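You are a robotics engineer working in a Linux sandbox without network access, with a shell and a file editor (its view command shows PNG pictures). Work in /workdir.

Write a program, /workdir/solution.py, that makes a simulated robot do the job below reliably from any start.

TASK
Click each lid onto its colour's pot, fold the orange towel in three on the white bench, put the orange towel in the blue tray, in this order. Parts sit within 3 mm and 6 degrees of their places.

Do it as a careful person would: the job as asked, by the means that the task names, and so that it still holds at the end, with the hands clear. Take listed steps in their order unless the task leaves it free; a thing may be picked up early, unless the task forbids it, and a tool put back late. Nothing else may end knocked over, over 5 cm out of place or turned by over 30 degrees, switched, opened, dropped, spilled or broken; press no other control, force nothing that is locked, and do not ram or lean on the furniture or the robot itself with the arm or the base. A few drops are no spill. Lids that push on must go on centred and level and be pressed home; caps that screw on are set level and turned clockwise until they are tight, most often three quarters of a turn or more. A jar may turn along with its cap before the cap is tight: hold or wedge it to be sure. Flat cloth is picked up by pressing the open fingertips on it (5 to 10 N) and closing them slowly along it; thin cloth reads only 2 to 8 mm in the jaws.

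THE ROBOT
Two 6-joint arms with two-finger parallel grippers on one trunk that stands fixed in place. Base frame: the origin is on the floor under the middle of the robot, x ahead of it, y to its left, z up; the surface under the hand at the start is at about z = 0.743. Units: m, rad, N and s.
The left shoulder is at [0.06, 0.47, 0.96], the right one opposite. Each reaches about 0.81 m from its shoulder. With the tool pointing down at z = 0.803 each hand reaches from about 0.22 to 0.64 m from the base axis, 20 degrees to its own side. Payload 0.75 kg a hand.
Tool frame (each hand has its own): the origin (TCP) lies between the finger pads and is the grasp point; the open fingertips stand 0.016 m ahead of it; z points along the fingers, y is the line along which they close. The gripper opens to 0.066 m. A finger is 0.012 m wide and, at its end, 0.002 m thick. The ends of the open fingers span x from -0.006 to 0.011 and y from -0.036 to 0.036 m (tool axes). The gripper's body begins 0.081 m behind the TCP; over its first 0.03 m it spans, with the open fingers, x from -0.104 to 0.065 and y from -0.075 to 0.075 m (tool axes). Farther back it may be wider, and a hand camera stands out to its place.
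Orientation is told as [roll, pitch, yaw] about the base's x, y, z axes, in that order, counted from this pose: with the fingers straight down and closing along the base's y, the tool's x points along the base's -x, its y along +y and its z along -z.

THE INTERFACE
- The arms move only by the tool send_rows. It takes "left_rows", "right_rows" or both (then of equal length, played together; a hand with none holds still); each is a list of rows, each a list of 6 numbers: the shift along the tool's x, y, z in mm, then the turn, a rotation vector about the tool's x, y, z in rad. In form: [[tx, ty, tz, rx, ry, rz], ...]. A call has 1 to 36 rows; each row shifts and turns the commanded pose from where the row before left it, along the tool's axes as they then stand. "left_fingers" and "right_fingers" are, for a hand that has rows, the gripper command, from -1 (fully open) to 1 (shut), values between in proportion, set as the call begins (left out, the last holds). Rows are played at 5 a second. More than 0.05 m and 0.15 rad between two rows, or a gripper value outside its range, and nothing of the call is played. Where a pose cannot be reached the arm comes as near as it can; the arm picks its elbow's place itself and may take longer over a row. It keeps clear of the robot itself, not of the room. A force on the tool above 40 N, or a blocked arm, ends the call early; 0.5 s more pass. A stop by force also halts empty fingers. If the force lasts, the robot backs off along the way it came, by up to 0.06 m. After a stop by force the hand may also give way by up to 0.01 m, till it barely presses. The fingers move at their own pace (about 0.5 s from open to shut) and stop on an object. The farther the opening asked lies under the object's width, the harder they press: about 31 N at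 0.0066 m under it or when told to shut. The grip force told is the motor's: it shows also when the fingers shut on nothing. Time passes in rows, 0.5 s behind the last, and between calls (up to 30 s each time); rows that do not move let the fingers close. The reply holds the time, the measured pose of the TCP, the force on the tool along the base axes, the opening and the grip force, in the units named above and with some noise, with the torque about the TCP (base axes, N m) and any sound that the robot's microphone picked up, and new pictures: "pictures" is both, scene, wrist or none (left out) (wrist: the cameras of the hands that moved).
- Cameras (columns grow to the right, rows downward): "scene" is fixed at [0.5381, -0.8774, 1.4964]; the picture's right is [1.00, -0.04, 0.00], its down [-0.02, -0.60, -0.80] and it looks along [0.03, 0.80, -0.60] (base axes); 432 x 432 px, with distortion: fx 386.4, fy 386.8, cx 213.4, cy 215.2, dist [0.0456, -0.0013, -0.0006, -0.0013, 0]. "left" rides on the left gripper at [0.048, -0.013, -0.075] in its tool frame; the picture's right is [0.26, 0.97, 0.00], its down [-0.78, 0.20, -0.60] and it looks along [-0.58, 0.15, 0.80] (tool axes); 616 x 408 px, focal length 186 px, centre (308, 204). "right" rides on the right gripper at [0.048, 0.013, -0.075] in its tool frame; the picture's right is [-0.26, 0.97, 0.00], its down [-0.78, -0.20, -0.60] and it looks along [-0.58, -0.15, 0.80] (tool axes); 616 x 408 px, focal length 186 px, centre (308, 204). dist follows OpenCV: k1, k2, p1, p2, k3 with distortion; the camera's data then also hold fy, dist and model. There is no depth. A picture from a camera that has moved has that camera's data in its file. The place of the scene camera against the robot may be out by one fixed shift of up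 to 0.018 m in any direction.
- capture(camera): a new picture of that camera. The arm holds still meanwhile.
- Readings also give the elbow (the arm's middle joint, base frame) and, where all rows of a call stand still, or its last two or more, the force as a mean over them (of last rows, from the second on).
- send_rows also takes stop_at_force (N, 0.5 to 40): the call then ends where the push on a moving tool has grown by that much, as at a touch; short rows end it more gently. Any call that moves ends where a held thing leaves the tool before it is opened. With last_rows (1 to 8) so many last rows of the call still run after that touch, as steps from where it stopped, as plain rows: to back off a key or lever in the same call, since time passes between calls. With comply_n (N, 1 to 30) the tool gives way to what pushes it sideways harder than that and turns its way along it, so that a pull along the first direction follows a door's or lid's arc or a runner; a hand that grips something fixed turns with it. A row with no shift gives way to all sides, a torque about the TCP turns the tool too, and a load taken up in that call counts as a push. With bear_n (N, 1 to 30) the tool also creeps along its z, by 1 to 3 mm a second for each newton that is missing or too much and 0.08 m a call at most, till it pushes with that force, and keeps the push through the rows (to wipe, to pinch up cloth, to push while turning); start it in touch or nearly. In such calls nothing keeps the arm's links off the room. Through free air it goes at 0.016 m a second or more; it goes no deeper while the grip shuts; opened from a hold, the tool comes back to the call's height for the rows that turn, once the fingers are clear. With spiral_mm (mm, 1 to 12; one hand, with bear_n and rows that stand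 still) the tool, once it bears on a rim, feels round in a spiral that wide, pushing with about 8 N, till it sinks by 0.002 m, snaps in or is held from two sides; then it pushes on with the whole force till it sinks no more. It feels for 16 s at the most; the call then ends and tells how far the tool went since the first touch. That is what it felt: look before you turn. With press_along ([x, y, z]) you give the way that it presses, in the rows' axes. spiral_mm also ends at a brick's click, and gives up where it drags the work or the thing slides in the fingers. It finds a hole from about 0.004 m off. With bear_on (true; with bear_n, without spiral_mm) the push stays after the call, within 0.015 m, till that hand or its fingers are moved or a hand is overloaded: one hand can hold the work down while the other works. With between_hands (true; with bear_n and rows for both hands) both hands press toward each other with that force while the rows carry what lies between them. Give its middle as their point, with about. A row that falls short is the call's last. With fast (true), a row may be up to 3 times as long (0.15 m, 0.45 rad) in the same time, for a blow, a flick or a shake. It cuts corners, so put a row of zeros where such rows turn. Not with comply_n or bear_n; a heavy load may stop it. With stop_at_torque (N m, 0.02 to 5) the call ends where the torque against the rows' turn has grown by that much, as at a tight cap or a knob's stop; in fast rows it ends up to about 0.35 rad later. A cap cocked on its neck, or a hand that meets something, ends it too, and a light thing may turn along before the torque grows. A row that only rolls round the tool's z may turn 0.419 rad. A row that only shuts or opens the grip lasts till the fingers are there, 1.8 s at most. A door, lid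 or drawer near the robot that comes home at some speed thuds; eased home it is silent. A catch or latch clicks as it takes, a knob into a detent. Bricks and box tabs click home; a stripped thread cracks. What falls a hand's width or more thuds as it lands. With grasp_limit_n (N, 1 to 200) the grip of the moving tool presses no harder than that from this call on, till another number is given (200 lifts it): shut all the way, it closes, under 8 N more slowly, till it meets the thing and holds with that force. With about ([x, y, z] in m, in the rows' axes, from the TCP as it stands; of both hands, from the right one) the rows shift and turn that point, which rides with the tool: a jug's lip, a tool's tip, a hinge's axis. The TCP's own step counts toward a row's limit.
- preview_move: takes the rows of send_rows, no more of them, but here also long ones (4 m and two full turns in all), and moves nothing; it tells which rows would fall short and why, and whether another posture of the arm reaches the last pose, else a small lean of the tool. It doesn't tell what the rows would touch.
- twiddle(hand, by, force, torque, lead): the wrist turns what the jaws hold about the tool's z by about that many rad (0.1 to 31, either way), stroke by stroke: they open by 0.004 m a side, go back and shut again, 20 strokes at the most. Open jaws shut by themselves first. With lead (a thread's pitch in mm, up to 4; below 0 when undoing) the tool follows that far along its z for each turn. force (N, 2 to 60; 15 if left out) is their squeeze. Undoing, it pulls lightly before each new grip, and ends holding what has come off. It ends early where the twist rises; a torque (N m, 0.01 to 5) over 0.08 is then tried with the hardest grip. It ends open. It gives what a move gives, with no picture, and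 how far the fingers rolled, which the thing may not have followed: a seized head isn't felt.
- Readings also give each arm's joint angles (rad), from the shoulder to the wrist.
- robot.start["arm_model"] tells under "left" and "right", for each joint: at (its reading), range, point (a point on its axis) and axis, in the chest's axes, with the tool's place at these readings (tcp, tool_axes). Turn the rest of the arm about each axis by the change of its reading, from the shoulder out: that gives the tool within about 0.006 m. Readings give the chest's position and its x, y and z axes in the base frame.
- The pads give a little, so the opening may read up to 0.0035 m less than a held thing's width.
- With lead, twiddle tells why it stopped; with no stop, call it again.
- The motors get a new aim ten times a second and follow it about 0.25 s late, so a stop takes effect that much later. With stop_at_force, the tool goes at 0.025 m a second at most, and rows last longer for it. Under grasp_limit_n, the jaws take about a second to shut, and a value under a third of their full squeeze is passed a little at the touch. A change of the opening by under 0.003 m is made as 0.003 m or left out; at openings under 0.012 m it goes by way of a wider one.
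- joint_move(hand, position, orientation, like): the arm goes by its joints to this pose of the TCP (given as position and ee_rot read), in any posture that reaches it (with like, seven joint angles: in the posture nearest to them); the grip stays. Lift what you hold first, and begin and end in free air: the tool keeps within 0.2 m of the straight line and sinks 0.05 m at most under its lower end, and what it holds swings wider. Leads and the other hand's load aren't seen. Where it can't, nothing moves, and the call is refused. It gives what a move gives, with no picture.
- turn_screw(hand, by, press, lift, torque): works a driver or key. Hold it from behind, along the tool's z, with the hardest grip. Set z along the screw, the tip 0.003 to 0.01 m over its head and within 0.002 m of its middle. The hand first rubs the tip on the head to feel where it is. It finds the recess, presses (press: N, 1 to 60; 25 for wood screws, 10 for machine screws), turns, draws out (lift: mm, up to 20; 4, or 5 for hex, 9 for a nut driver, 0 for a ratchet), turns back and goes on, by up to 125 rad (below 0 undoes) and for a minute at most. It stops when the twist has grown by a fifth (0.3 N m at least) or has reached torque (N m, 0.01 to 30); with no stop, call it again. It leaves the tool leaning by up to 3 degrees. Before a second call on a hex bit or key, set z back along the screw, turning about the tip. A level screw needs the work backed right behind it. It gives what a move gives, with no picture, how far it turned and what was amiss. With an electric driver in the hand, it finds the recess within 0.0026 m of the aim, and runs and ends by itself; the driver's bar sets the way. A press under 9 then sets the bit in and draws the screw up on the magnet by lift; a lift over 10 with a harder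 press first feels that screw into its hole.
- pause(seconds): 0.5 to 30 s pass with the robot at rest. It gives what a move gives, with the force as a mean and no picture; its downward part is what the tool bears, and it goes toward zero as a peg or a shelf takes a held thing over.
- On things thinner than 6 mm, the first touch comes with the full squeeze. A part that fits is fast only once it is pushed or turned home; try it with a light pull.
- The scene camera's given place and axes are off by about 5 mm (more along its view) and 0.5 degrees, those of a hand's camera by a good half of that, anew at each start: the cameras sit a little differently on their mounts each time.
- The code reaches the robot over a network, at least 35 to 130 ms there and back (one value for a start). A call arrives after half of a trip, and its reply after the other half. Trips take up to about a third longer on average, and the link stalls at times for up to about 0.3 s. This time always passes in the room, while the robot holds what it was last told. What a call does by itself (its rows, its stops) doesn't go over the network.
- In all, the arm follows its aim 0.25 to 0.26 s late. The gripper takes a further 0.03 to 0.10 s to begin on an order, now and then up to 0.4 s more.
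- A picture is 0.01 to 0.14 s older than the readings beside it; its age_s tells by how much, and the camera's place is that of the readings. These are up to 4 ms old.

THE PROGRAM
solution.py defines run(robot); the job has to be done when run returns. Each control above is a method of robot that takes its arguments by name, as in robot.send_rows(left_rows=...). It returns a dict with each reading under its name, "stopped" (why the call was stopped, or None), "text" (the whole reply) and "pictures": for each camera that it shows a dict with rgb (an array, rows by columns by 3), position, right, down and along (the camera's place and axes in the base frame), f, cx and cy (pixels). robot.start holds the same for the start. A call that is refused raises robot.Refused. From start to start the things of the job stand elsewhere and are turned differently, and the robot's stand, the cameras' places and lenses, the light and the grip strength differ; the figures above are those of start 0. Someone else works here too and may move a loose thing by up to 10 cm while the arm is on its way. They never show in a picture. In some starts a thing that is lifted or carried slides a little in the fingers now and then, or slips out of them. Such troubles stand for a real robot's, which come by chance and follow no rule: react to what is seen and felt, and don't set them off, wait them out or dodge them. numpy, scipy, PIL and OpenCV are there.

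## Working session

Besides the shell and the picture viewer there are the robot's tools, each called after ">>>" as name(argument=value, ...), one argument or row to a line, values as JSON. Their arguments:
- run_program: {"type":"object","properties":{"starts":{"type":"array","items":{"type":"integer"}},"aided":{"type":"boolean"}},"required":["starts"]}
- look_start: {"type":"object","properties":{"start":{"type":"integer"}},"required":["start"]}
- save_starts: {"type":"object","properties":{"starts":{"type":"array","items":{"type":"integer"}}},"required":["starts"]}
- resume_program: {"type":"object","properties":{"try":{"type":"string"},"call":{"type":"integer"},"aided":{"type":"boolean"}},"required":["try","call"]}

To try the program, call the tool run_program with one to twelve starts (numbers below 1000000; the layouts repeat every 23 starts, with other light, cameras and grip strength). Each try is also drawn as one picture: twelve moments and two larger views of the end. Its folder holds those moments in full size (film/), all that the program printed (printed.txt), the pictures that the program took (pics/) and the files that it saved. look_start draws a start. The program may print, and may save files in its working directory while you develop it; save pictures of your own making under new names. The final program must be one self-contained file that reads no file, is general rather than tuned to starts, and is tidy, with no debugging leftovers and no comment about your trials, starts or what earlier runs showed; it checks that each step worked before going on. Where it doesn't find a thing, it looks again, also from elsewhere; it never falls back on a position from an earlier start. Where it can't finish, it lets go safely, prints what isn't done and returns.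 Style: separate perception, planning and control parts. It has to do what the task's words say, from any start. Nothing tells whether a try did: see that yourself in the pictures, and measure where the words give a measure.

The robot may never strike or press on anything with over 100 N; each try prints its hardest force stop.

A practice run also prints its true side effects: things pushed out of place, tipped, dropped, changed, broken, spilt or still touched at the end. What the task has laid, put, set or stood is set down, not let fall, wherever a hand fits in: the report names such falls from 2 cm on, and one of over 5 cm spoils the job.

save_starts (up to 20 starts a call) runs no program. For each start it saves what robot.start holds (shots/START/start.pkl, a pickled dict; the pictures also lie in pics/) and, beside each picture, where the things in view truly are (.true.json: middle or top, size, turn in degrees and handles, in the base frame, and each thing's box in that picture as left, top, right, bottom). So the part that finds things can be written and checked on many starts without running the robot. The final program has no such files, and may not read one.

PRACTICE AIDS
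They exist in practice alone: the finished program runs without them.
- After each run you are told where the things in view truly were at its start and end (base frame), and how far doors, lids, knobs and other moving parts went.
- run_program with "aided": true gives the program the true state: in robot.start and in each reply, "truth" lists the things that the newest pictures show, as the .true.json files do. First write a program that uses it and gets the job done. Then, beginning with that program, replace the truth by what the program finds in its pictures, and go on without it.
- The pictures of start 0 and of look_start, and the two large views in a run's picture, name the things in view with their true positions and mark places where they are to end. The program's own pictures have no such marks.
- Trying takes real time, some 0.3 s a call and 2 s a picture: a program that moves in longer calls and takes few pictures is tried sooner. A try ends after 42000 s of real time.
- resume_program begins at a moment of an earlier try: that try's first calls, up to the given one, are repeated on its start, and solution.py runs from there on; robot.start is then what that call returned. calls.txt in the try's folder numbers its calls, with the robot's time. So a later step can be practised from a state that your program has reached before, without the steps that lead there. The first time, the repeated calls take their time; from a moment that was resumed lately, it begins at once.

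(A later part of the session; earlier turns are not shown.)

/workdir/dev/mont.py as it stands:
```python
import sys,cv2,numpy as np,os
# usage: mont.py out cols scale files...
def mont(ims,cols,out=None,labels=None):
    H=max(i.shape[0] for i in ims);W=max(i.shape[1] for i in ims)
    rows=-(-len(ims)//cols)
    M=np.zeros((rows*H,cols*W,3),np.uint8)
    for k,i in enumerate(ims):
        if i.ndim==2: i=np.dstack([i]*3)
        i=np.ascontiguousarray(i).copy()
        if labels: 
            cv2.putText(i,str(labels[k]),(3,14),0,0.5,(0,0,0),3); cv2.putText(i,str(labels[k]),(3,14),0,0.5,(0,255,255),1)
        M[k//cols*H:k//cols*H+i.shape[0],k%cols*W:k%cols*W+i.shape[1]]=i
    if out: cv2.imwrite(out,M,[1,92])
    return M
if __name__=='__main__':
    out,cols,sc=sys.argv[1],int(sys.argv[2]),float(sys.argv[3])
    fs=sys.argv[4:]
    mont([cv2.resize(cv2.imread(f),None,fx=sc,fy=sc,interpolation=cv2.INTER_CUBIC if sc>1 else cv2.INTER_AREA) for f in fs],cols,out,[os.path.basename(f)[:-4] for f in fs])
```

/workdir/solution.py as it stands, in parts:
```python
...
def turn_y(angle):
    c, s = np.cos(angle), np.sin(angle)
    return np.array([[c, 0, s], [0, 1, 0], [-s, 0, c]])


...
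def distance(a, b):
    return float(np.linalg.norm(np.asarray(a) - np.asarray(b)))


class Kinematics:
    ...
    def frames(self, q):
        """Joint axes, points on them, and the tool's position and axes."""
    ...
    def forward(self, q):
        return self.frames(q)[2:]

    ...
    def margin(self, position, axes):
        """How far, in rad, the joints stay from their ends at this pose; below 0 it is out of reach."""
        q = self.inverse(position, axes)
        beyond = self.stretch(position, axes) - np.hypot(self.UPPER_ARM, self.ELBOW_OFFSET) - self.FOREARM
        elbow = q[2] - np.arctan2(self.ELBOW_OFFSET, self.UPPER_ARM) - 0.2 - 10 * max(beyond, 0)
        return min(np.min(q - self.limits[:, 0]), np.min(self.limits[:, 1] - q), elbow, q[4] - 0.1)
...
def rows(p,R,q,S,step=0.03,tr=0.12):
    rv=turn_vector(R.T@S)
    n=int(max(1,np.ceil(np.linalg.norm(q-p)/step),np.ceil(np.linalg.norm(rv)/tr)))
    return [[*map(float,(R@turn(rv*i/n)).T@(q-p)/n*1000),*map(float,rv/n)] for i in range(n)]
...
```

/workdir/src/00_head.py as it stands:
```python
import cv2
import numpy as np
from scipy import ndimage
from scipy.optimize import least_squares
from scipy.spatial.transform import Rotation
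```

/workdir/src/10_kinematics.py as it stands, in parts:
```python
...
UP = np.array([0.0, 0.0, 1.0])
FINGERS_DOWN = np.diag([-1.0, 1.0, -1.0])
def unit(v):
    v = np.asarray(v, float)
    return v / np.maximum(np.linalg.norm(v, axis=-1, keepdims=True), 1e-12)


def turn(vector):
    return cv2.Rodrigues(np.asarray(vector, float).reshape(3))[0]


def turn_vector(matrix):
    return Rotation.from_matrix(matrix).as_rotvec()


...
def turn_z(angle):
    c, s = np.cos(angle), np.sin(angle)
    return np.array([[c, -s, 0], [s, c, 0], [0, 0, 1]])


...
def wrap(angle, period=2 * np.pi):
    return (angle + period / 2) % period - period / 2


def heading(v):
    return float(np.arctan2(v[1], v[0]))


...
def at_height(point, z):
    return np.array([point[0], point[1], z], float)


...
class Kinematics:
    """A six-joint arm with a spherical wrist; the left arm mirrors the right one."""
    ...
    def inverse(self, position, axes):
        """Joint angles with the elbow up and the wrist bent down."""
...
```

```bash
cd /workdir
cat > src/20_camera.py <<'E'
# ======================================================================================
# Perception: pictures and colours
# ======================================================================================

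class Picture:
    """One picture with its camera model and white-balanced colours."""

    def __init__(self, data, white=None):
        self.rgb = np.asarray(data["rgb"], np.float32)
        self.position = np.array(data["position"], float)
        self.axes = Rotation.from_matrix(np.column_stack([data["right"], data["down"], data["along"]])).as_matrix()
        self.focal = np.array([data["f"], data.get("fy", data["f"])], float)
        self.centre = np.array([data["cx"], data["cy"]], float) - 0.5
        self.dist = np.array(data.get("dist", np.zeros(5)), float)
        self.white = self.bench_colour() if white is None else white
        self.colour = self.rgb / self.white.astype(np.float32)

    def bench_colour(self):
        """The colour that the white bench has in this picture."""
        x, y = np.meshgrid(np.linspace(0.33, 0.85, 60), np.linspace(-0.2, 0.55, 80))
        pixels = self.project(np.stack([x, y, np.full_like(x, NOMINAL_BENCH_Z)], -1).reshape(-1, 3))
        values = sample(self.rgb, pixels[self.shows(pixels)])
        floor = values.min(1)
        values = values[floor >= 0.7 * np.percentile(floor, 92)]
        unclipped = values[values.max(1) < 250]
        tint = np.median(unit(unclipped if len(unclipped) > 30 else values), axis=0)
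        return tint * np.median(np.linalg.norm(values, axis=1))

    def project(self, points):
        local = (np.asarray(points) - self.position) @ self.axes
        xy = local[..., :2] / np.maximum(local[..., 2:], 1e-3)
        if self.dist.any():
            k1, k2, p1, p2, k3 = self.dist
            x, y = np.clip(xy[..., 0], -1.5, 1.5), np.clip(xy[..., 1], -1.5, 1.5)
            r2 = x * x + y * y
            gain = 1 + r2 * (k1 + r2 * (k2 + r2 * k3))
            xy = np.stack([x * gain + 2 * p1 * x * y + p2 * (r2 + 2 * x * x),
                           y * gain + 2 * p2 * x * y + p1 * (r2 + 2 * y * y)], -1)
        return xy * self.focal + self.centre

    def rays(self, pixels):
        xy = (np.asarray(pixels, float) - self.centre) / self.focal
        if self.dist.any():
            xy = cv2.undistortPoints(xy.reshape(-1, 1, 2), np.eye(3), self.dist).reshape(xy.shape)
        return unit(np.concatenate([xy, np.ones_like(xy[..., :1])], -1) @ self.axes.T)

    def on_plane(self, pixels, point, normal=UP):
        rays = self.rays(pixels)
        reach = (np.asarray(point) - self.position) @ normal / np.minimum(rays @ normal, -1e-3)
        return self.position + rays * reach[..., None]

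    def shows(self, pixels, border=1):
        size = np.array(self.rgb.shape[1::-1])
        return np.all((pixels >= border) & (pixels <= size - 1 - border), axis=-1)


def sample(image, pixels):
    """Interpolated image values at an array of (column, row) places; zero outside."""
    pixels = np.asarray(pixels, np.float32)
    flat = np.clip(pixels.reshape(-1, 2), -1e4, 1e4)
    grid = np.concatenate([flat, np.zeros((1024 - len(flat) % 1024, 2), np.float32)]).reshape(-1, 1024, 2)
    values = cv2.remap(image, grid, None, cv2.INTER_LINEAR, borderMode=cv2.BORDER_CONSTANT)
    return values.reshape((-1,) + image.shape[2:])[:len(flat)].reshape(pixels.shape[:-1] + image.shape[2:])


def hsv(colour):
    """Hue in degrees, saturation and value of an array of colours."""
    flat = np.ascontiguousarray(colour, np.float32).reshape(-1, 1, 3)
    return np.moveaxis(cv2.cvtColor(flat, cv2.COLOR_RGB2HSV).reshape(colour.shape), -1, 0)


E
cat >> src/00_head.py <<'E'
NOMINAL_BENCH_Z = 0.743

E
cat > dev/lib.py <<'E'
import glob,pickle,json,sys
sys.path.insert(0,'/workdir/dev')
from mont import mont
for f in sorted(glob.glob('/workdir/src/*.py')): exec(compile(open(f).read(),f,'exec'))
np.set_printoptions(suppress=True,precision=3,linewidth=170)
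def shot(s):
    d=pickle.load(open(f'/workdir/shots/{s}/start.pkl','rb'));T={}
    for cam in ['scene','left','right']:
        for t in json.load(open(f'/workdir/shots/{s}/pics/000_{cam}.true.json'))['things']: T.setdefault(t['name'],{}).update(t)
    return d,T
def bgr(c,g=200): return np.ascontiguousarray(np.clip(c[...,::-1]*g,0,255).astype(np.uint8))
E
cat > dev/hues.py <<'E'
from lib import *
H={}
for s in range(23):
    d,T=shot(s)
    for cam in ['scene','left','right']:
        P=Picture(d['pictures'][cam])
        for n,t in T.items():
            if 'centre' not in t: continue
            c=np.array(t['centre'])+[0,0,.008]
            if 'block' in n: c=c+turn_z(np.radians(t['yaw']))@[0.07,0,-0.02]
            px=P.project(c+np.random.randn(30,3)*[.006,.006,0])
            if not P.shows(px).all(): continue
            v=np.median(sample(P.colour,px),0); h=hsv(v)
            if h[2]>0.17 and h[1]>.2: H.setdefault(n,[]).append([wrap(h[0]-150,360)+150,h[1],h[2]])
for n,v in H.items(): print(n,len(v),*np.percentile(v,[0,5,50,95,100],axis=0).T.round(2))
E
cd dev && python3 hues.py
```

```text
paint pot block 38 [ -2.4    1.92  18.75 110.48 228.51] [0.21 0.23 0.34 0.49 0.65] [0.29 0.3  0.41 0.69 0.78]
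purple pot lid 40 [274.61 280.11 288.67 295.97 296.7 ] [0.32 0.34 0.61 0.7  0.72] [0.42 0.45 0.58 0.72 0.81]
green pot lid 37 [118.8  126.25 132.06 138.97 140.6 ] [0.21 0.4  0.59 0.67 0.7 ] [0.39 0.5  0.62 0.76 0.79]
yellow pot lid 43 [42.15 43.32 47.53 54.18 61.36] [0.41 0.43 0.74 0.87 0.92] [0.5  0.69 1.08 1.25 1.37]
red pot lid 46 [-8.19 -6.    0.87  8.8  14.78] [0.22 0.26 0.74 0.84 0.88] [0.18 0.6  0.94 1.13 1.22]
orange towel 57 [ 6.34 21.61 26.6  31.57 32.35] [0.38 0.58 0.73 0.86 0.96] [0.4  0.64 1.03 1.26 1.34]
blue tray 39 [212.74 213.18 216.88 219.68 231.82] [0.27 0.46 0.54 0.61 0.61] [0.21 0.78 0.94 1.01 1.04]
blue pot lid 40 [221.78 222.95 227.05 229.95 233.25] [0.27 0.44 0.69 0.77 0.79] [0.41 0.52 0.74 1.03 1.23]
```

```bash
cd /workdir && cat > dev/blockgeo.py <<'E'
from lib import *
HUES=dict(red=0,yellow=48,green=132,blue=226,purple=289)
def rim_edges(P,W,centres,R,rad,reach):
    a=np.linspace(0,2*np.pi,48,endpoint=False); ring=np.c_[np.cos(a),np.sin(a),0*a]@R.T
    X=centres[:,None]+ring*rad
    px=P.project(X); tan=P.project(X+np.cross(R[:,2],ring)*1e-4)-px; n=unit(tan[...,::-1]*[1,-1])
    w=np.maximum(abs(((P.project(X+ring*.002)-px)*n).sum(-1)),2.0)
    t=np.arange(-reach,reach+.01,.25)
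    g=lambda o:sample(W,px[:,:,None]+n[:,:,None]*(t[None,None,:]+o[...,None])[...,None])
    c,l,r=g(0*w),g(-w),g(w)
    resp=np.minimum(c-l,c-r)+0.5*(2*c-l-r)*0+0
    k=(np.where(resp>0.05,c,0)).argmax(-1); s=np.take_along_axis(resp,k[...,None],-1)[...,0]
    return px+n*t[k][...,None],n,(s>0.1)&(k>0)&(k<len(t)-1)
PAT=np.array([[0,0,0],[1,1,0],[-1,1,0],[-1,-1,0],[1,-1,0]],float)
out=[];ims=[]
for f in sorted(glob.glob('/workdir/runs/005*/log.pkl')):
  st,L=pickle.load(open(f,'rb')); print(f)
  K=Kinematics(1,st['arm_model']['left'],st['chest position'])
  white=Picture(st['pictures']['left']).white
  for e in L:
    if e['tag']!='block': continue
    r=e['r'];P=Picture(r['pictures']['left'],white);T={t['name']:t for t in r['truth']}['paint pot block']
    c=at_height(T['centre'],T['foot_top_z'][1]);R=turn_z(np.radians(T['yaw']))
    h,s,v=hsv(P.colour);W=cv2.GaussianBlur(P.colour.min(-1),(0,0),.6)
    cen=c+PAT@R.T*.057
    blobs=[]
    for n,hu in HUES.items():
        m=((abs(wrap(h-hu,360))<14)&(s>.55)&(v>.25)).astype(np.uint8); m=cv2.morphologyEx(m,cv2.MORPH_OPEN,np.ones((9,9)))
        k,lab,stt,ce=cv2.connectedComponentsWithStats(m)
        blobs+=[ce[i] for i in range(1,k) if stt[i,4]>200]
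    B=P.on_plane(np.array(blobs),c-[0,0,.006]); D=B[None]-cen[:,None]; d=np.linalg.norm(D[...,:2],axis=-1)
    ok=d.min(1)<.03; sh=np.median(D[np.arange(5),d.argmin(1)][ok],0); 
    x=np.r_[sh[:2],0,0,0,0,.0210]
    a=np.linspace(0,2*np.pi,48,endpoint=False); ring=np.c_[np.cos(a),np.sin(a),0*a]
    def model(x):
        Rr=turn(x[3:6])@R; return c+x[:3]+PAT@Rr.T*.057,Rr
    for reach in (12,10,8,6,4,3,2,2):
        cen,Rr=model(x); E,N,ok=rim_edges(P,W,cen,Rr,x[6],reach)
        def res(x):
            cen,Rr=model(x); return np.r_[((P.project(cen[:,None]+ring@Rr.T*x[6])-E)*N).sum(-1)[ok],(x[6]-.021)*(1e5 if reach>4 else 0)]
        x=least_squares(res,x,loss='cauchy',f_scale=reach/4,x_scale=[1e-3]*3+[1e-2]*3+[1e-3]).x
    rs=res(x)
    # true = D * read
    D=turn(x[3:6]).T; p=np.array(r['left_position']); Rt=Rotation.from_euler('xyz',r['left_ee_rot']).as_matrix()@FINGERS_DOWN
    pt=c+D@(p-c-x[:3]); A=turn_z(heading(p-K.shoulder))
    print(ok.sum(1),'rms %.2f rad %.2f'%(rs.std(),x[6]*1000),'tcp err(arm axes)',(A.T@(pt-p)*1000).round(1),'rot',np.degrees(A.T@turn_vector(D)).round(1),'q',K.inverse(p,Rt).round(2))
    im=cv2.resize(bgr(P.colour),None,fx=2,fy=2,interpolation=cv2.INTER_CUBIC)
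    for q in P.project(model(x)[0][:,None]+ring@model(x)[1].T*x[6]).reshape(-1,2): cv2.circle(im,tuple(np.round(q*2+.5).astype(int)),1,(0,0,255),-1)
    ims.append(im)
mont(ims[3::16],2,'/workdir/view/a.jpg')
E
cd dev && python3 blockgeo.py
```

```text
/workdir/runs/005_start0/log.pkl
[37 23 10 43 45] rms 0.23 rad 20.97 tcp err(arm axes) [ 1.  -0.6  3.3] rot [ 1.5 -0.5 -1.2] q [-0.03  0.56  1.32 -0.    1.27  0.  ]
[48 15 16 43  4] rms 0.23 rad 20.92 tcp err(arm axes) [0.8 0.2 2.5] rot [ 1.8 -0.2 -1.2] q [-0.21  0.63  1.29  0.    1.22 -1.  ]
[31  0 10 21 48] rms 0.23 rad 20.95 tcp err(arm axes) [-0.5  1.3  4.2] rot [ 2.  -0.1 -1.2] q [-0.03  0.44  1.51  0.    1.21  1.  ]
[47 25  2 42 45] rms 0.25 rad 20.92 tcp err(arm axes) [ 2.8 -0.9  2.9] rot [ 1.4 -0.2 -1. ] q [-0.03  0.68  1.14  0.    1.33  0.  ]
[45 18 32 11 16] rms 0.32 rad 20.91 tcp err(arm axes) [ 2.6 -2.6  3.7] rot [ 1.3 -0.2 -1.3] q [-0.14  0.59  1.35 -0.01  0.93 -0.99]
[46 13 21 27 34] rms 0.28 rad 20.94 tcp err(arm axes) [ 0.4 -0.3  2.5] rot [ 1.6 -0.4 -1.3] q [-0.05  0.49  1.5  -0.    1.17 -0.  ]
[48 28 40  0 23] rms 0.31 rad 20.94 tcp err(arm axes) [ 2.4 -4.1  2.2] rot [ 1.7  0.  -0.9] q [-0.02  0.77  1.02  0.    1.35 -1.  ]
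[42 38 26 24 20] rms 0.27 rad 20.91 tcp err(arm axes) [ 3.2 -0.6  2.1] rot [ 1.9 -0.2 -1.1] q [-0.06  0.69  1.25  0.01  0.93  1.  ]
[47 20  5 43 37] rms 0.26 rad 20.94 tcp err(arm axes) [ 2.6 -0.3  2.2] rot [ 1.9 -0.5 -1. ] q [-0.1   0.73  1.12  0.    1.31  0.  ]
[17 35  9 32 26] rms 0.29 rad 20.99 tcp err(arm axes) [-0.5  3.8  2.3] rot [ 1.8 -0.2 -1.4] q [-0.13  0.51  1.54  0.    1.11  1.  ]
[48 15 19 22 33] rms 0.26 rad 20.92 tcp err(arm axes) [ 1.  -0.6  3.5] rot [ 1.4 -0.4 -1.4] q [-0.1   0.36  1.77 -0.    0.73  0.  ]
[48 23 25 31 20] rms 0.25 rad 20.92 tcp err(arm axes) [ 3.2 -0.3  3.5] rot [ 2.1 -0.6 -0.7] q [-0.13  0.8   0.87  0.    1.48 -0.  ]
[47 15 20 45 37] rms 0.28 rad 20.99 tcp err(arm axes) [ 2.1 -1.   3.7] rot [ 1.6 -0.4 -1.4] q [-0.11  0.45  1.62  0.    0.79  0.  ]
[48 17  0 48  0] rms 0.25 rad 20.92 tcp err(arm axes) [0.6 4.8 2.4] rot [ 2.  -0.3 -1.2] q [-0.22  0.58  1.4   0.    1.17  0.99]
[46 32 21 26 21] rms 0.31 rad 20.92 tcp err(arm axes) [2.8 0.1 3.3] rot [ 1.7 -0.2 -1.1] q [-0.07  0.61  1.32  0.    0.94  1.  ]
[40 18 34 20 16] rms 0.27 rad 20.91 tcp err(arm axes) [ 2.6 -1.8  3.9] rot [ 1.2 -0.2 -0.9] q [-0.17  0.58  1.34  0.    0.95 -1.  ]
/workdir/runs/005_start1/log.pkl
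[27  0 14 22  0] rms 0.29 rad 20.93 tcp err(arm axes) [-0.7  1.2  4. ] rot [-1.9 -1.   3.2] q [ 0.01  0.63  1.3   0.    0.91 -1.  ]
[27 48 27  5 33] rms 0.25 rad 20.92 tcp err(arm axes) [-2.7  0.4  3.6] rot [-1.7 -0.2  3.2] q [-0.15  0.51  1.47  0.01  1.18 -0.01]
[47 48 19 18 27] rms 0.28 rad 20.87 tcp err(arm axes) [-2.5 -0.9  3. ] rot [-1.8 -0.2  3.4] q [-0.07  0.56  1.5   0.    1.08  0.  ]
[48  5 12 21 12] rms 0.27 rad 20.88 tcp err(arm axes) [-0.8  1.6  3.3] rot [-2.1 -0.4  3.4] q [-0.08  0.56  1.45  0.01  0.86 -0.  ]
[48 48 23 16 24] rms 0.28 rad 20.95 tcp err(arm axes) [-3.2  1.   3.3] rot [-2.1 -0.5  3.3] q [-0.08  0.56  1.46  0.01  1.14 -1.  ]
[25  0 13 22  0] rms 0.30 rad 21.11 tcp err(arm axes) [-0.2 -1.4  2.3] rot [-0.9 -0.8  3.4] q [ 0.03  0.62  1.3   0.01  0.93 -1.  ]
[48 37 34 16  5] rms 0.24 rad 20.92 tcp err(arm axes) [-3.2 -0.4  3.4] rot [-2.  -0.3  3.6] q [-0.01  0.32  1.81  0.    0.73 -0.01]
[48 48 34 11 25] rms 0.28 rad 20.87 tcp err(arm axes) [-2.5  0.   4.3] rot [-2.3 -0.3  3.3] q [0.01 0.36 1.7  0.   0.79 0.  ]
[48 23 24  0 31] rms 0.31 rad 20.87 tcp err(arm axes) [-1.5 -0.2  2.9] rot [-2.   0.   3.3] q [ 0.    0.65  1.32  0.01  1.17 -0.99]
[48 27 43 15 24] rms 0.24 rad 20.95 tcp err(arm axes) [ 1.3 -2.1  4.6] rot [-2.3  0.2  3. ] q [0.02 0.65 1.17 0.   1.34 1.  ]
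[48 31 19  8 33] rms 0.32 rad 20.90 tcp err(arm axes) [-2.2  0.1  3.1] rot [-2.1 -0.4  3.2] q [-0.02  0.66  1.32  0.    1.19 -1.  ]
[48 13 11 12 10] rms 0.38 rad 20.85 tcp err(arm axes) [-0.4  2.2  2. ] rot [-2.1 -0.1  3.5] q [-0.1   0.59  1.51  0.01  0.77 -0.01]
[48 46 32 23  1] rms 0.27 rad 20.96 tcp err(arm axes) [-0.8 -1.   2.9] rot [-1.8 -0.3  3.2] q [-0.04  0.68  1.29  0.    1.18  0.  ]
[48 13 26 36 33] rms 0.24 rad 20.93 tcp err(arm axes) [ 1.5 -1.2  4.9] rot [-2.2 -0.3  2.5] q [0.03 0.88 0.74 0.01 1.52 0.  ]
[48 48 31 14 19] rms 0.26 rad 20.93 tcp err(arm axes) [-1.5  0.5  3.8] rot [-2.1 -0.2  3.5] q [-0.04  0.41  1.64  0.    0.81 -0.  ]
[43  0  0 23 41] rms 0.26 rad 20.94 tcp err(arm axes) [1.  2.6 3.9] rot [-2.5  0.3  3.2] q [-0.1   0.58  1.35  0.    0.91  0.  ]
/workdir/runs/005_start10/log.pkl
[38 11 21  7  0] rms 0.31 rad 20.99 tcp err(arm axes) [-1.4 -6.1  1. ] rot [ 7.1  1.6 -1.6] q [ 0.37  0.95  0.68  0.    1.22 -1.  ]
[48 13 21 22 48] rms 0.24 rad 20.97 tcp err(arm axes) [-2.4 -3.   4.3] rot [ 7.1  1.3 -3.1] q [ 0.3   0.65  1.19  0.    1.32 -0.  ]
[48  0 14 15 42] rms 0.25 rad 20.89 tcp err(arm axes) [  4.9 -11.4   2.7] rot [ 7.   1.4 -3.7] q [ 0.36  0.74  1.14  0.    1.26 -0.  ]
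[ 0  6  0 18 34] rms 0.88 rad 20.78 tcp err(arm axes) [ -6.9   6.2 -10.6] rot [-2.4 -4.1 -4.1] q [ 0.31  0.74  1.1   0.    1.04 -0.01]
[48 16 14  0 47] rms 0.21 rad 20.93 tcp err(arm axes) [-6.4  2.3  3.6] rot [ 7.1  1.2 -3.7] q [ 0.36  0.74  1.09  0.    1.32 -0.99]
[42  0 15 20 39] rms 0.33 rad 20.94 tcp err(arm axes) [-4.1 -3.2  2. ] rot [ 7.2  1.3 -2.4] q [ 0.38  0.93  0.69 -0.    1.23 -1.  ]
[48  0 14 14 48] rms 0.22 rad 20.93 tcp err(arm axes) [-4.3 -6.   2.1] rot [ 6.7  1.4 -4.8] q [ 0.42  0.54  1.44  0.    0.89 -0.01]
[48 15 14 17 38] rms 0.26 rad 20.94 tcp err(arm axes) [-3.3 -5.8  2. ] rot [ 6.9  1.3 -4.1] q [ 0.42  0.59  1.28  0.    0.97 -0.  ]
[48 18 15 10 48] rms 0.28 rad 20.95 tcp err(arm axes) [-6.   0.2  3.8] rot [ 7.3  1.5 -2.6] q [ 0.4   0.96  0.72 -0.    1.47 -0.99]
[45 15 16  2 46] rms 0.25 rad 20.98 tcp err(arm axes) [-5.8  1.4  3.5] rot [ 7.1  1.4 -3.1] q [ 0.38  0.93  0.8   0.    1.45 -1.  ]
[ 0  8  0 15 24] rms 0.63 rad 19.97 tcp err(arm axes) [ -2.5  -2.4 -11.1] rot [-1.8 -3.8 -4.8] q [ 0.3   0.74  1.22  0.    0.92 -0.  ]
[25  5 10 19 41] rms 0.31 rad 20.94 tcp err(arm axes) [-3.5 -2.5  2.7] rot [ 7.5  1.1 -2.7] q [ 0.37  0.95  0.75 -0.    1.45  0.  ]
[ 6 13 10  6 36] rms 0.90 rad 20.54 tcp err(arm axes) [-10.   20.3  -9.8] rot [-8.6 -2.8 -3.9] q [ 0.37  0.6   1.3   0.    0.97 -0.  ]
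[48 17  0 12 34] rms 0.20 rad 20.88 tcp err(arm axes) [-1.9 -4.2  2.2] rot [ 7.2  1.2 -3.3] q [ 0.28  0.75  1.02  0.    1.07 -0.  ]
[48  0 17 18 48] rms 0.27 rad 20.89 tcp err(arm axes) [ 1.4 -6.2  3.1] rot [ 7.5  1.3 -2.6] q [0.39 0.85 0.82 0.   1.18 1.  ]
[31  2 12 19 37] rms 0.33 rad 20.90 tcp err(arm axes) [-3.4 -2.3  2.7] rot [ 7.5  1.1 -2.9] q [0.38 0.88 0.84 0.   1.42 0.  ]
/workdir/runs/005_start2/log.pkl
[48 21 14 43 46] rms 0.27 rad 20.94 tcp err(arm axes) [-0.2 -6.2  7.5] rot [ 3.1 -0.6 -3.2] q [ 0.49  0.58  1.29  0.    1.28 -0.  ]
[48 16 14 44 33] rms 0.27 rad 20.99 tcp err(arm axes) [-3.5 -0.4  6.5] rot [ 3.  -0.4 -3.6] q [ 0.31  0.52  1.52  0.    1.12 -1.  ]
[48 11 18 18 47] rms 0.22 rad 20.90 tcp err(arm axes) [ 2.4 -5.4  7.6] rot [ 3.  -0.4 -3.4] q [0.53 0.47 1.47 0.   1.23 0.99]
[47 36 25 37 39] rms 0.28 rad 20.94 tcp err(arm axes) [ 1.  -5.8  7.1] rot [ 3.2 -0.5 -3. ] q [0.45 0.67 1.15 0.   1.32 0.  ]
[42 16 28 27  0] rms 0.26 rad 20.90 tcp err(arm axes) [-3.2 -3.2  6.7] rot [ 3.2 -0.4 -3.6] q [ 0.34  0.49  1.51 -0.    0.86 -1.  ]
[41 15  1 39 45] rms 0.36 rad 20.95 tcp err(arm axes) [-0.8 -5.8  7.6] rot [ 2.9 -0.4 -3.5] q [ 0.5   0.48  1.49 -0.01  1.18 -0.  ]
[16 17 46 37  0] rms 0.31 rad 20.92 tcp err(arm axes) [-0.7 -0.4  7.2] rot [ 3.5 -0.6 -2.8] q [ 0.27  0.8   1.    0.01  1.35 -1.  ]
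[41 24 16  0 24] rms 0.34 rad 20.87 tcp err(arm axes) [-1.3 -3.8  6.9] rot [ 2.9 -0.9 -2.8] q [ 0.46  0.8   0.99  0.    1.37 -1.  ]
[48 31 10 37  0] rms 0.27 rad 20.98 tcp err(arm axes) [ 3.8 -7.1  7.1] rot [ 3.3 -0.6 -3.5] q [0.39 0.65 1.33 0.01 0.88 1.  ]
[48 29 16 39 38] rms 0.28 rad 20.95 tcp err(arm axes) [ 0.7 -5.1  6.6] rot [ 3.4 -0.4 -3.2] q [0.39 0.66 1.23 0.01 1.25 0.  ]
[28  0 21 23 48] rms 0.25 rad 20.95 tcp err(arm axes) [ 1.7 -4.   6.7] rot [ 2.9 -0.3 -3.8] q [0.43 0.46 1.62 0.   1.08 0.99]
[48 20  5 34 44] rms 0.27 rad 20.94 tcp err(arm axes) [-3.  -8.1  7.2] rot [ 3.  -0.4 -4. ] q [ 0.46  0.33  1.82 -0.    0.7   0.01]
[48 13 24 29 34] rms 0.29 rad 20.92 tcp err(arm axes) [ 1.3 -4.6  7.6] rot [ 3.6 -0.2 -2.9] q [ 0.35  0.67  1.11  0.01  1.36 -0.  ]
[48 19 16 48 38] rms 0.35 rad 20.95 tcp err(arm axes) [-2.  -7.6  6.6] rot [ 3.1 -0.6 -3.8] q [0.41 0.4  1.7  0.   0.76 0.  ]
[31 43 20 48 19] rms 0.29 rad 20.96 tcp err(arm axes) [ 1.8 -2.1  6.6] rot [ 2.9 -0.5 -3.8] q [0.33 0.45 1.62 0.   1.07 0.99]
[48 31 12 47  3] rms 0.33 rad 20.95 tcp err(arm axes) [ 2.9 -6.9  8. ] rot [ 3.3 -0.6 -3.4] q [0.39 0.56 1.39 0.01 0.9  1.  ]
```

```bash
cd /workdir
cat > dev/basic.py <<'E'
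import pickle
class A0:
    def __init__(s,robot,h,side):
        s.h=h; s.kin=Kinematics(side,robot.start['arm_model'][h],robot.start['chest position']); s.read(robot.start)
        s.cmd=s.kin.forward(s.q-s.sag(s.q))
    def sag(s,q):
        ax,pts,tcp,tool=s.kin.frames(q); G=-np.cross(ax,pts[3]+tool@[0.02,0,0.07]-pts)[:,2]
        return G*[0,.04,.025,.06,.06,0]
    def read(s,r):
        s.p=np.array(r[s.h+'_position']); s.R=Rotation.from_euler('xyz',r[s.h+'_ee_rot']).as_matrix()@FINGERS_DOWN; s.q=s.kin.inverse(s.p,s.R); s.open=r[s.h+'_opening']; s.f=np.array(r[s.h+'_force'])
    def axes(s,p,yaw=0,tilt=0):
        return turn_z(heading(np.array(p)-s.kin.shoulder)+yaw)@turn_y(-tilt)@FINGERS_DOWN
    def reach(s,p,yaw=0,t0=0):
        for t in np.arange(t0,1.4,.05):
            if s.kin.margin(np.array(p),s.axes(p,yaw,t))>.15: break
        return s.axes(p,yaw,t)
class B0:
    def __init__(s,robot):
        s.robot=robot; s.L=A0(robot,'left',1); s.R=A0(robot,'right',-1); s.last=robot.start; s.log=[robot.start]; s.n=0
    def T(s,n): 
        o={}
        for t in s.last['truth']:
            if t['name']==n:o.update(t)
        return o
    def go(s,goals,step=.03,tr=.12,hold=0,say='',**kw):
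        n=1
        for a,(q,S) in goals.items():
            n=max(n,np.ceil(distance(q,a.cmd[0])/step),np.ceil(np.linalg.norm(turn_vector(a.cmd[1].T@S))/tr))
        n=int(n); rows={}
        for a,(q,S) in goals.items():
            p,R=a.cmd; rv=turn_vector(R.T@S); q=np.array(q,float)
            rows[a.h+'_rows']=[[*map(float,(R@turn(rv*i/n)).T@(q-p)/n*1000),*map(float,rv/n)] for i in range(n)]+[[0]*6]*hold; a.cmd=(q,S)
        for i in range(0,n+hold,36):
            r=s.robot.send_rows(**{k:v[i:i+36] for k,v in rows.items()},**kw); s.n+=1
        s.last=r; s.log.append(r); s.L.read(r); s.R.read(r)
        for a in goals: print(s.n,say,a.h,a.p,'err',((a.p-a.cmd[0])*1000).round(1),'F',a.f,'open',a.open,r[a.h+'_finger_force'],r['stopped'] or '',r.get('sound',''))
        return r
    def towel(s):
        t=s.T('orange towel'); print('   ',{k:v for k,v in t.items() if k not in('name','box','corners')}); return np.array(t['own_corners'])
E
cat > dev/exp2.py <<'E'
def run(robot):
    B=B0(robot); L,R=B.L,B.R
    z0=B.T('blue tray')['foot_top_z'][0]
    C=B.towel()
    c=C[3]; inw=unit((C.mean(0)-c)*[1,1,0]); g=at_height(c+inw*.025,z0)
    S=R.reach(g); tip=S[:,2]*.016
    B.go({R:(g-tip+[0,0,.08],S)},pictures='both',right_fingers=-0.2)
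    B.go({R:(g-tip+[0,0,.01],S)},pictures='both')
    for d in (0,.01,.02,.03,.04): B.go({R:(g-tip-[0,0,d],S)},hold=2)
    B.go({R:R.cmd},hold=6,right_fingers=1,pictures='both',say='shut')
    for d in (.05,.15,.25,.35,.45,.55):
        p=g+[-d*.15,d*.1,d]
        B.go({R:(p,R.reach(p))},pictures='both',hold=2); B.towel()
    pickle.dump(B.log,open('log.pkl','wb'))
E
cat src/{00,10,20}*.py dev/basic.py dev/exp2.py > solution.py
```

```text
(no output)
```

>>> run_program(
  starts=[6],
  aided=true,
)

```text
start 6: the program ran to its end; ended at 24 s after 14 calls; force stops 1, the hardest at 41 N; side effects: studio towel is still touched; picture: runs/006_start6/film.png
truly, at the start (base frame, m): paint pot block middle [0.614, 0.322, 0.757], turned -47.0 degrees; purple pot lid middle [0.378, 0.528, 0.738], turned 1.0 degrees; green pot lid middle [0.417, 0.332, 0.738], turned -26.0 degrees; yellow pot lid middle [0.34, 0.203, 0.738], turned 37.0 degrees; red pot lid middle [0.483, 0.164, 0.738], turned 128.0 degrees; blue pot lid middle [0.588, 0.528, 0.738], turned 64.0 degrees; orange towel middle [0.458, -0.009, 0.747], its own corners [[0.358, -0.001, 0.731], [0.468, 0.091, 0.731], [0.589, 0.037, 0.731], [0.452, -0.168, 0.731]], 33% lying open; white bench top [0.599, 0.019, 0.73], turned -96.0 degrees; blue tray top [0.442, -0.337, 0.734], turned -96.0 degrees; blue tray middle [0.442, -0.337, 0.748], turned -96.0 degrees
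truly, at the end (base frame, m): paint pot block middle [0.614, 0.322, 0.757], turned -47.0 degrees; purple pot lid middle [0.378, 0.528, 0.738], turned 1.0 degrees; green pot lid middle [0.417, 0.332, 0.738], turned -26.0 degrees; yellow pot lid middle [0.34, 0.203, 0.738], turned 37.0 degrees; red pot lid middle [0.483, 0.164, 0.738], turned 128.0 degrees; blue pot lid middle [0.588, 0.528, 0.738], turned 64.0 degrees; orange towel middle [0.398, -0.07, 1.064], its own corners [[0.376, -0.112, 0.933], [0.441, -0.04, 0.843], [0.389, -0.049, 1.04], [0.377, -0.086, 1.271]], 14% lying open; white bench top [0.599, 0.019, 0.73], turned -96.0 degrees; blue tray top [0.442, -0.337, 0.734], turned -96.0 degrees
en 0.0399 0.1  
2  right [ 0.4543 -0.1446  0.7514] err [-0.  -1.5 -4.6] F [0.8 0.  1.9] open 0.0399 0.0  
3  right [ 0.4546 -0.1444  0.7463] err [ 0.3 -1.3  0.3] F [ 1.2  0.  12.9] open 0.0399 0.5  
4  right [ 0.4551 -0.144   0.746 ] err [ 0.8 -0.9 10. ] F [-7.9 -6.9 24.5] open 0.0403 0.3  
5  right [ 0.4566 -0.1433  0.7462] err [ 2.3 -0.2 20.2] F [-1.2 -1.6  1.6] open 0.0392 0.1 stopped in row 3 (right hand): the force on the tool passed its limit at 41 N (the readings are from after the stop); the commanded pose is now the measured one 
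6  right [ 0.4578 -0.1425  0.7462] err [ 3.5  0.6 30.2] F [-8.1 -6.8 11.9] open 0.0392 0.8  
7  right [ 0.4587 -0.142   0.746 ] err [ 4.4  1.1 40. ] F [-13.7 -11.   26.4] open 0.0392 0.5  
8 shut right [ 0.461  -0.1328  0.7466] err [ 6.7 10.3 40.6] F [-2.4 -0.4 19.8] open 0.0024 32.3  
9  right [ 0.4471 -0.1401  0.7918] err [ 0.3 -2.  11.8] F [ 5.1  3.9 -4. ] open 0.0024 33.4  
    {'centre': [0.457, -0.012, 0.75], 'top_z': 0.792, 'own_corners': [[0.358, -0.001, 0.731], [0.468, 0.091, 0.731], [0.593, 0.037, 0.731], [0.437, -0.151, 0.779]], 'lies_open': 0.32}
10  right [ 0.4348 -0.1298  0.888 ] err [ 3.  -1.7  8. ] F [ 0.2  0.9 -4.1] open 0.0024 33.4  
    {'centre': [0.458, -0.02, 0.764], 'top_z': 0.888, 'own_corners': [[0.357, -0.001, 0.731], [0.47, 0.089, 0.731], [0.63, -0.038, 0.731], [0.425, -0.141, 0.875]], 'lies_open': 0.32}
11  right [ 0.4208 -0.1166  0.9867] err [4.  1.5 6.7] F [ 0.1 -0.4 -3.6] open 0.0024 32.8  
    {'centre': [0.439, -0.049, 0.797], 'top_z': 0.987, 'own_corners': [[0.356, -0.002, 0.731], [0.474, 0.086, 0.731], [0.444, -0.173, 0.731], [0.411, -0.128, 0.974]], 'lies_open': 0.26}
12  right [ 0.4045 -0.1069  1.1031] err [ 2.7  1.2 23.1] F [-4.4 -2.9 -3.1] open 0.0024 33.6  
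    {'centre': [0.418, -0.083, 0.871], 'top_z': 1.103, 'own_corners': [[0.386, -0.151, 0.738], [0.478, 0.045, 0.731], [0.389, -0.09, 0.838], [0.397, -0.12, 1.089]], 'lies_open': 0.21}
13  right [ 0.3886 -0.0947  1.1945] err [ 1.8  3.4 14.5] F [-1.8 -2.2 -5.3] open 0.0024 33.0  
    {'centre': [0.404, -0.08, 0.959], 'top_z': 1.194, 'own_corners': [[0.388, -0.126, 0.828], [0.441, -0.034, 0.739], [0.391, -0.065, 0.934], [0.385, -0.103, 1.177]], 'lies_open': 0.15}
14  right [ 0.3755 -0.0835  1.2915] err [ 3.7  4.6 11.5] F [3.6 4.  3.4] open 0.0024 33.0  
    {'centre': [0.398, -0.07, 1.064], 'top_z': 1.294, 'own_corners': [[0.375, -0.113, 0.933], [0.44, -0.04, 0.843], [0.388, -0.05, 1.04], [0.377, -0.086, 1.271]], 'lies_open': 0.14}
```

```bash
cd /workdir; d=$(ls -d runs/* | tail -1); cat $d/printed.txt; python3 dev/mont.py view/a.jpg 4 1 $(ls $d/pics/*scene.png | tail -8);  python3 dev/mont.py view/b.jpg 3 0.9 $(ls $d/pics/*right.png | tail -9 | head -6)
```

```text
    {'centre': [0.458, -0.009, 0.747], 'top_z': 0.789, 'own_corners': [[0.358, -0.001, 0.731], [0.468, 0.091, 0.731], [0.589, 0.037, 0.731], [0.452, -0.168, 0.731]], 'lies_open': 0.33}
1  right [ 0.4522 -0.1463  0.816 ] err [ -2.1  -3.2 -10. ] F [-6.3 -5.1  1.5] open 0.0399 0.1  
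2  right [ 0.4543 -0.1446  0.7514] err [-0.  -1.5 -4.6] F [0.8 0.  1.9] open 0.0399 0.0  
3  right [ 0.4546 -0.1444  0.7463] err [ 0.3 -1.3  0.3] F [ 1.2  0.  12.9] open 0.0399 0.5  
4  right [ 0.4551 -0.144   0.746 ] err [ 0.8 -0.9 10. ] F [-7.9 -6.9 24.5] open 0.0403 0.3  
5  right [ 0.4566 -0.1433  0.7462] err [ 2.3 -0.2 20.2] F [-1.2 -1.6  1.6] open 0.0392 0.1 stopped in row 3 (right hand): the force on the tool passed its limit at 41 N (the readings are from after the stop); the commanded pose is now the measured one 
6  right [ 0.4578 -0.1425  0.7462] err [ 3.5  0.6 30.2] F [-8.1 -6.8 11.9] open 0.0392 0.8  
7  right [ 0.4587 -0.142   0.746 ] err [ 4.4  1.1 40. ] F [-13.7 -11.   26.4] open 0.0392 0.5  
8 shut right [ 0.461  -0.1328  0.7466] err [ 6.7 10.3 40.6] F [-2.4 -0.4 19.8] open 0.0024 32.3  
9  right [ 0.4471 -0.1401  0.7918] err [ 0.3 -2.  11.8] F [ 5.1  3.9 -4. ] open 0.0024 33.4  
    {'centre': [0.457, -0.012, 0.75], 'top_z': 0.792, 'own_corners': [[0.358, -0.001, 0.731], [0.468, 0.091, 0.731], [0.593, 0.037, 0.731], [0.437, -0.151, 0.779]], 'lies_open': 0.32}
10  right [ 0.4348 -0.1298  0.888 ] err [ 3.  -1.7  8. ] F [ 0.2  0.9 -4.1] open 0.0024 33.4  
    {'centre': [0.458, -0.02, 0.764], 'top_z': 0.888, 'own_corners': [[0.357, -0.001, 0.731], [0.47, 0.089, 0.731], [0.63, -0.038, 0.731], [0.425, -0.141, 0.875]], 'lies_open': 0.32}
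11  right [ 0.4208 -0.1166  0.9867] err [4.  1.5 6.7] F [ 0.1 -0.4 -3.6] open 0.0024 32.8  
    {'centre': [0.439, -0.049, 0.797], 'top_z': 0.987, 'own_corners': [[0.356, -0.002, 0.731], [0.474, 0.086, 0.731], [0.444, -0.173, 0.731], [0.411, -0.128, 0.974]], 'lies_open': 0.26}
12  right [ 0.4045 -0.1069  1.1031] err [ 2.7  1.2 23.1] F [-4.4 -2.9 -3.1] open 0.0024 33.6  
    {'centre': [0.418, -0.083, 0.871], 'top_z': 1.103, 'own_corners': [[0.386, -0.151, 0.738], [0.478, 0.045, 0.731], [0.389, -0.09, 0.838], [0.397, -0.12, 1.089]], 'lies_open': 0.21}
13  right [ 0.3886 -0.0947  1.1945] err [ 1.8  3.4 14.5] F [-1.8 -2.2 -5.3] open 0.0024 33.0  
    {'centre': [0.404, -0.08, 0.959], 'top_z': 1.194, 'own_corners': [[0.388, -0.126, 0.828], [0.441, -0.034, 0.739], [0.391, -0.065, 0.934], [0.385, -0.103, 1.177]], 'lies_open': 0.15}
14  right [ 0.3755 -0.0835  1.2915] err [ 3.7  4.6 11.5] F [3.6 4.  3.4] open 0.0024 33.0  
    {'centre': [0.398, -0.07, 1.064], 'top_z': 1.294, 'own_corners': [[0.375, -0.113, 0.933], [0.44, -0.04, 0.843], [0.388, -0.05, 1.04], [0.377, -0.086, 1.271]], 'lies_open': 0.14}
```

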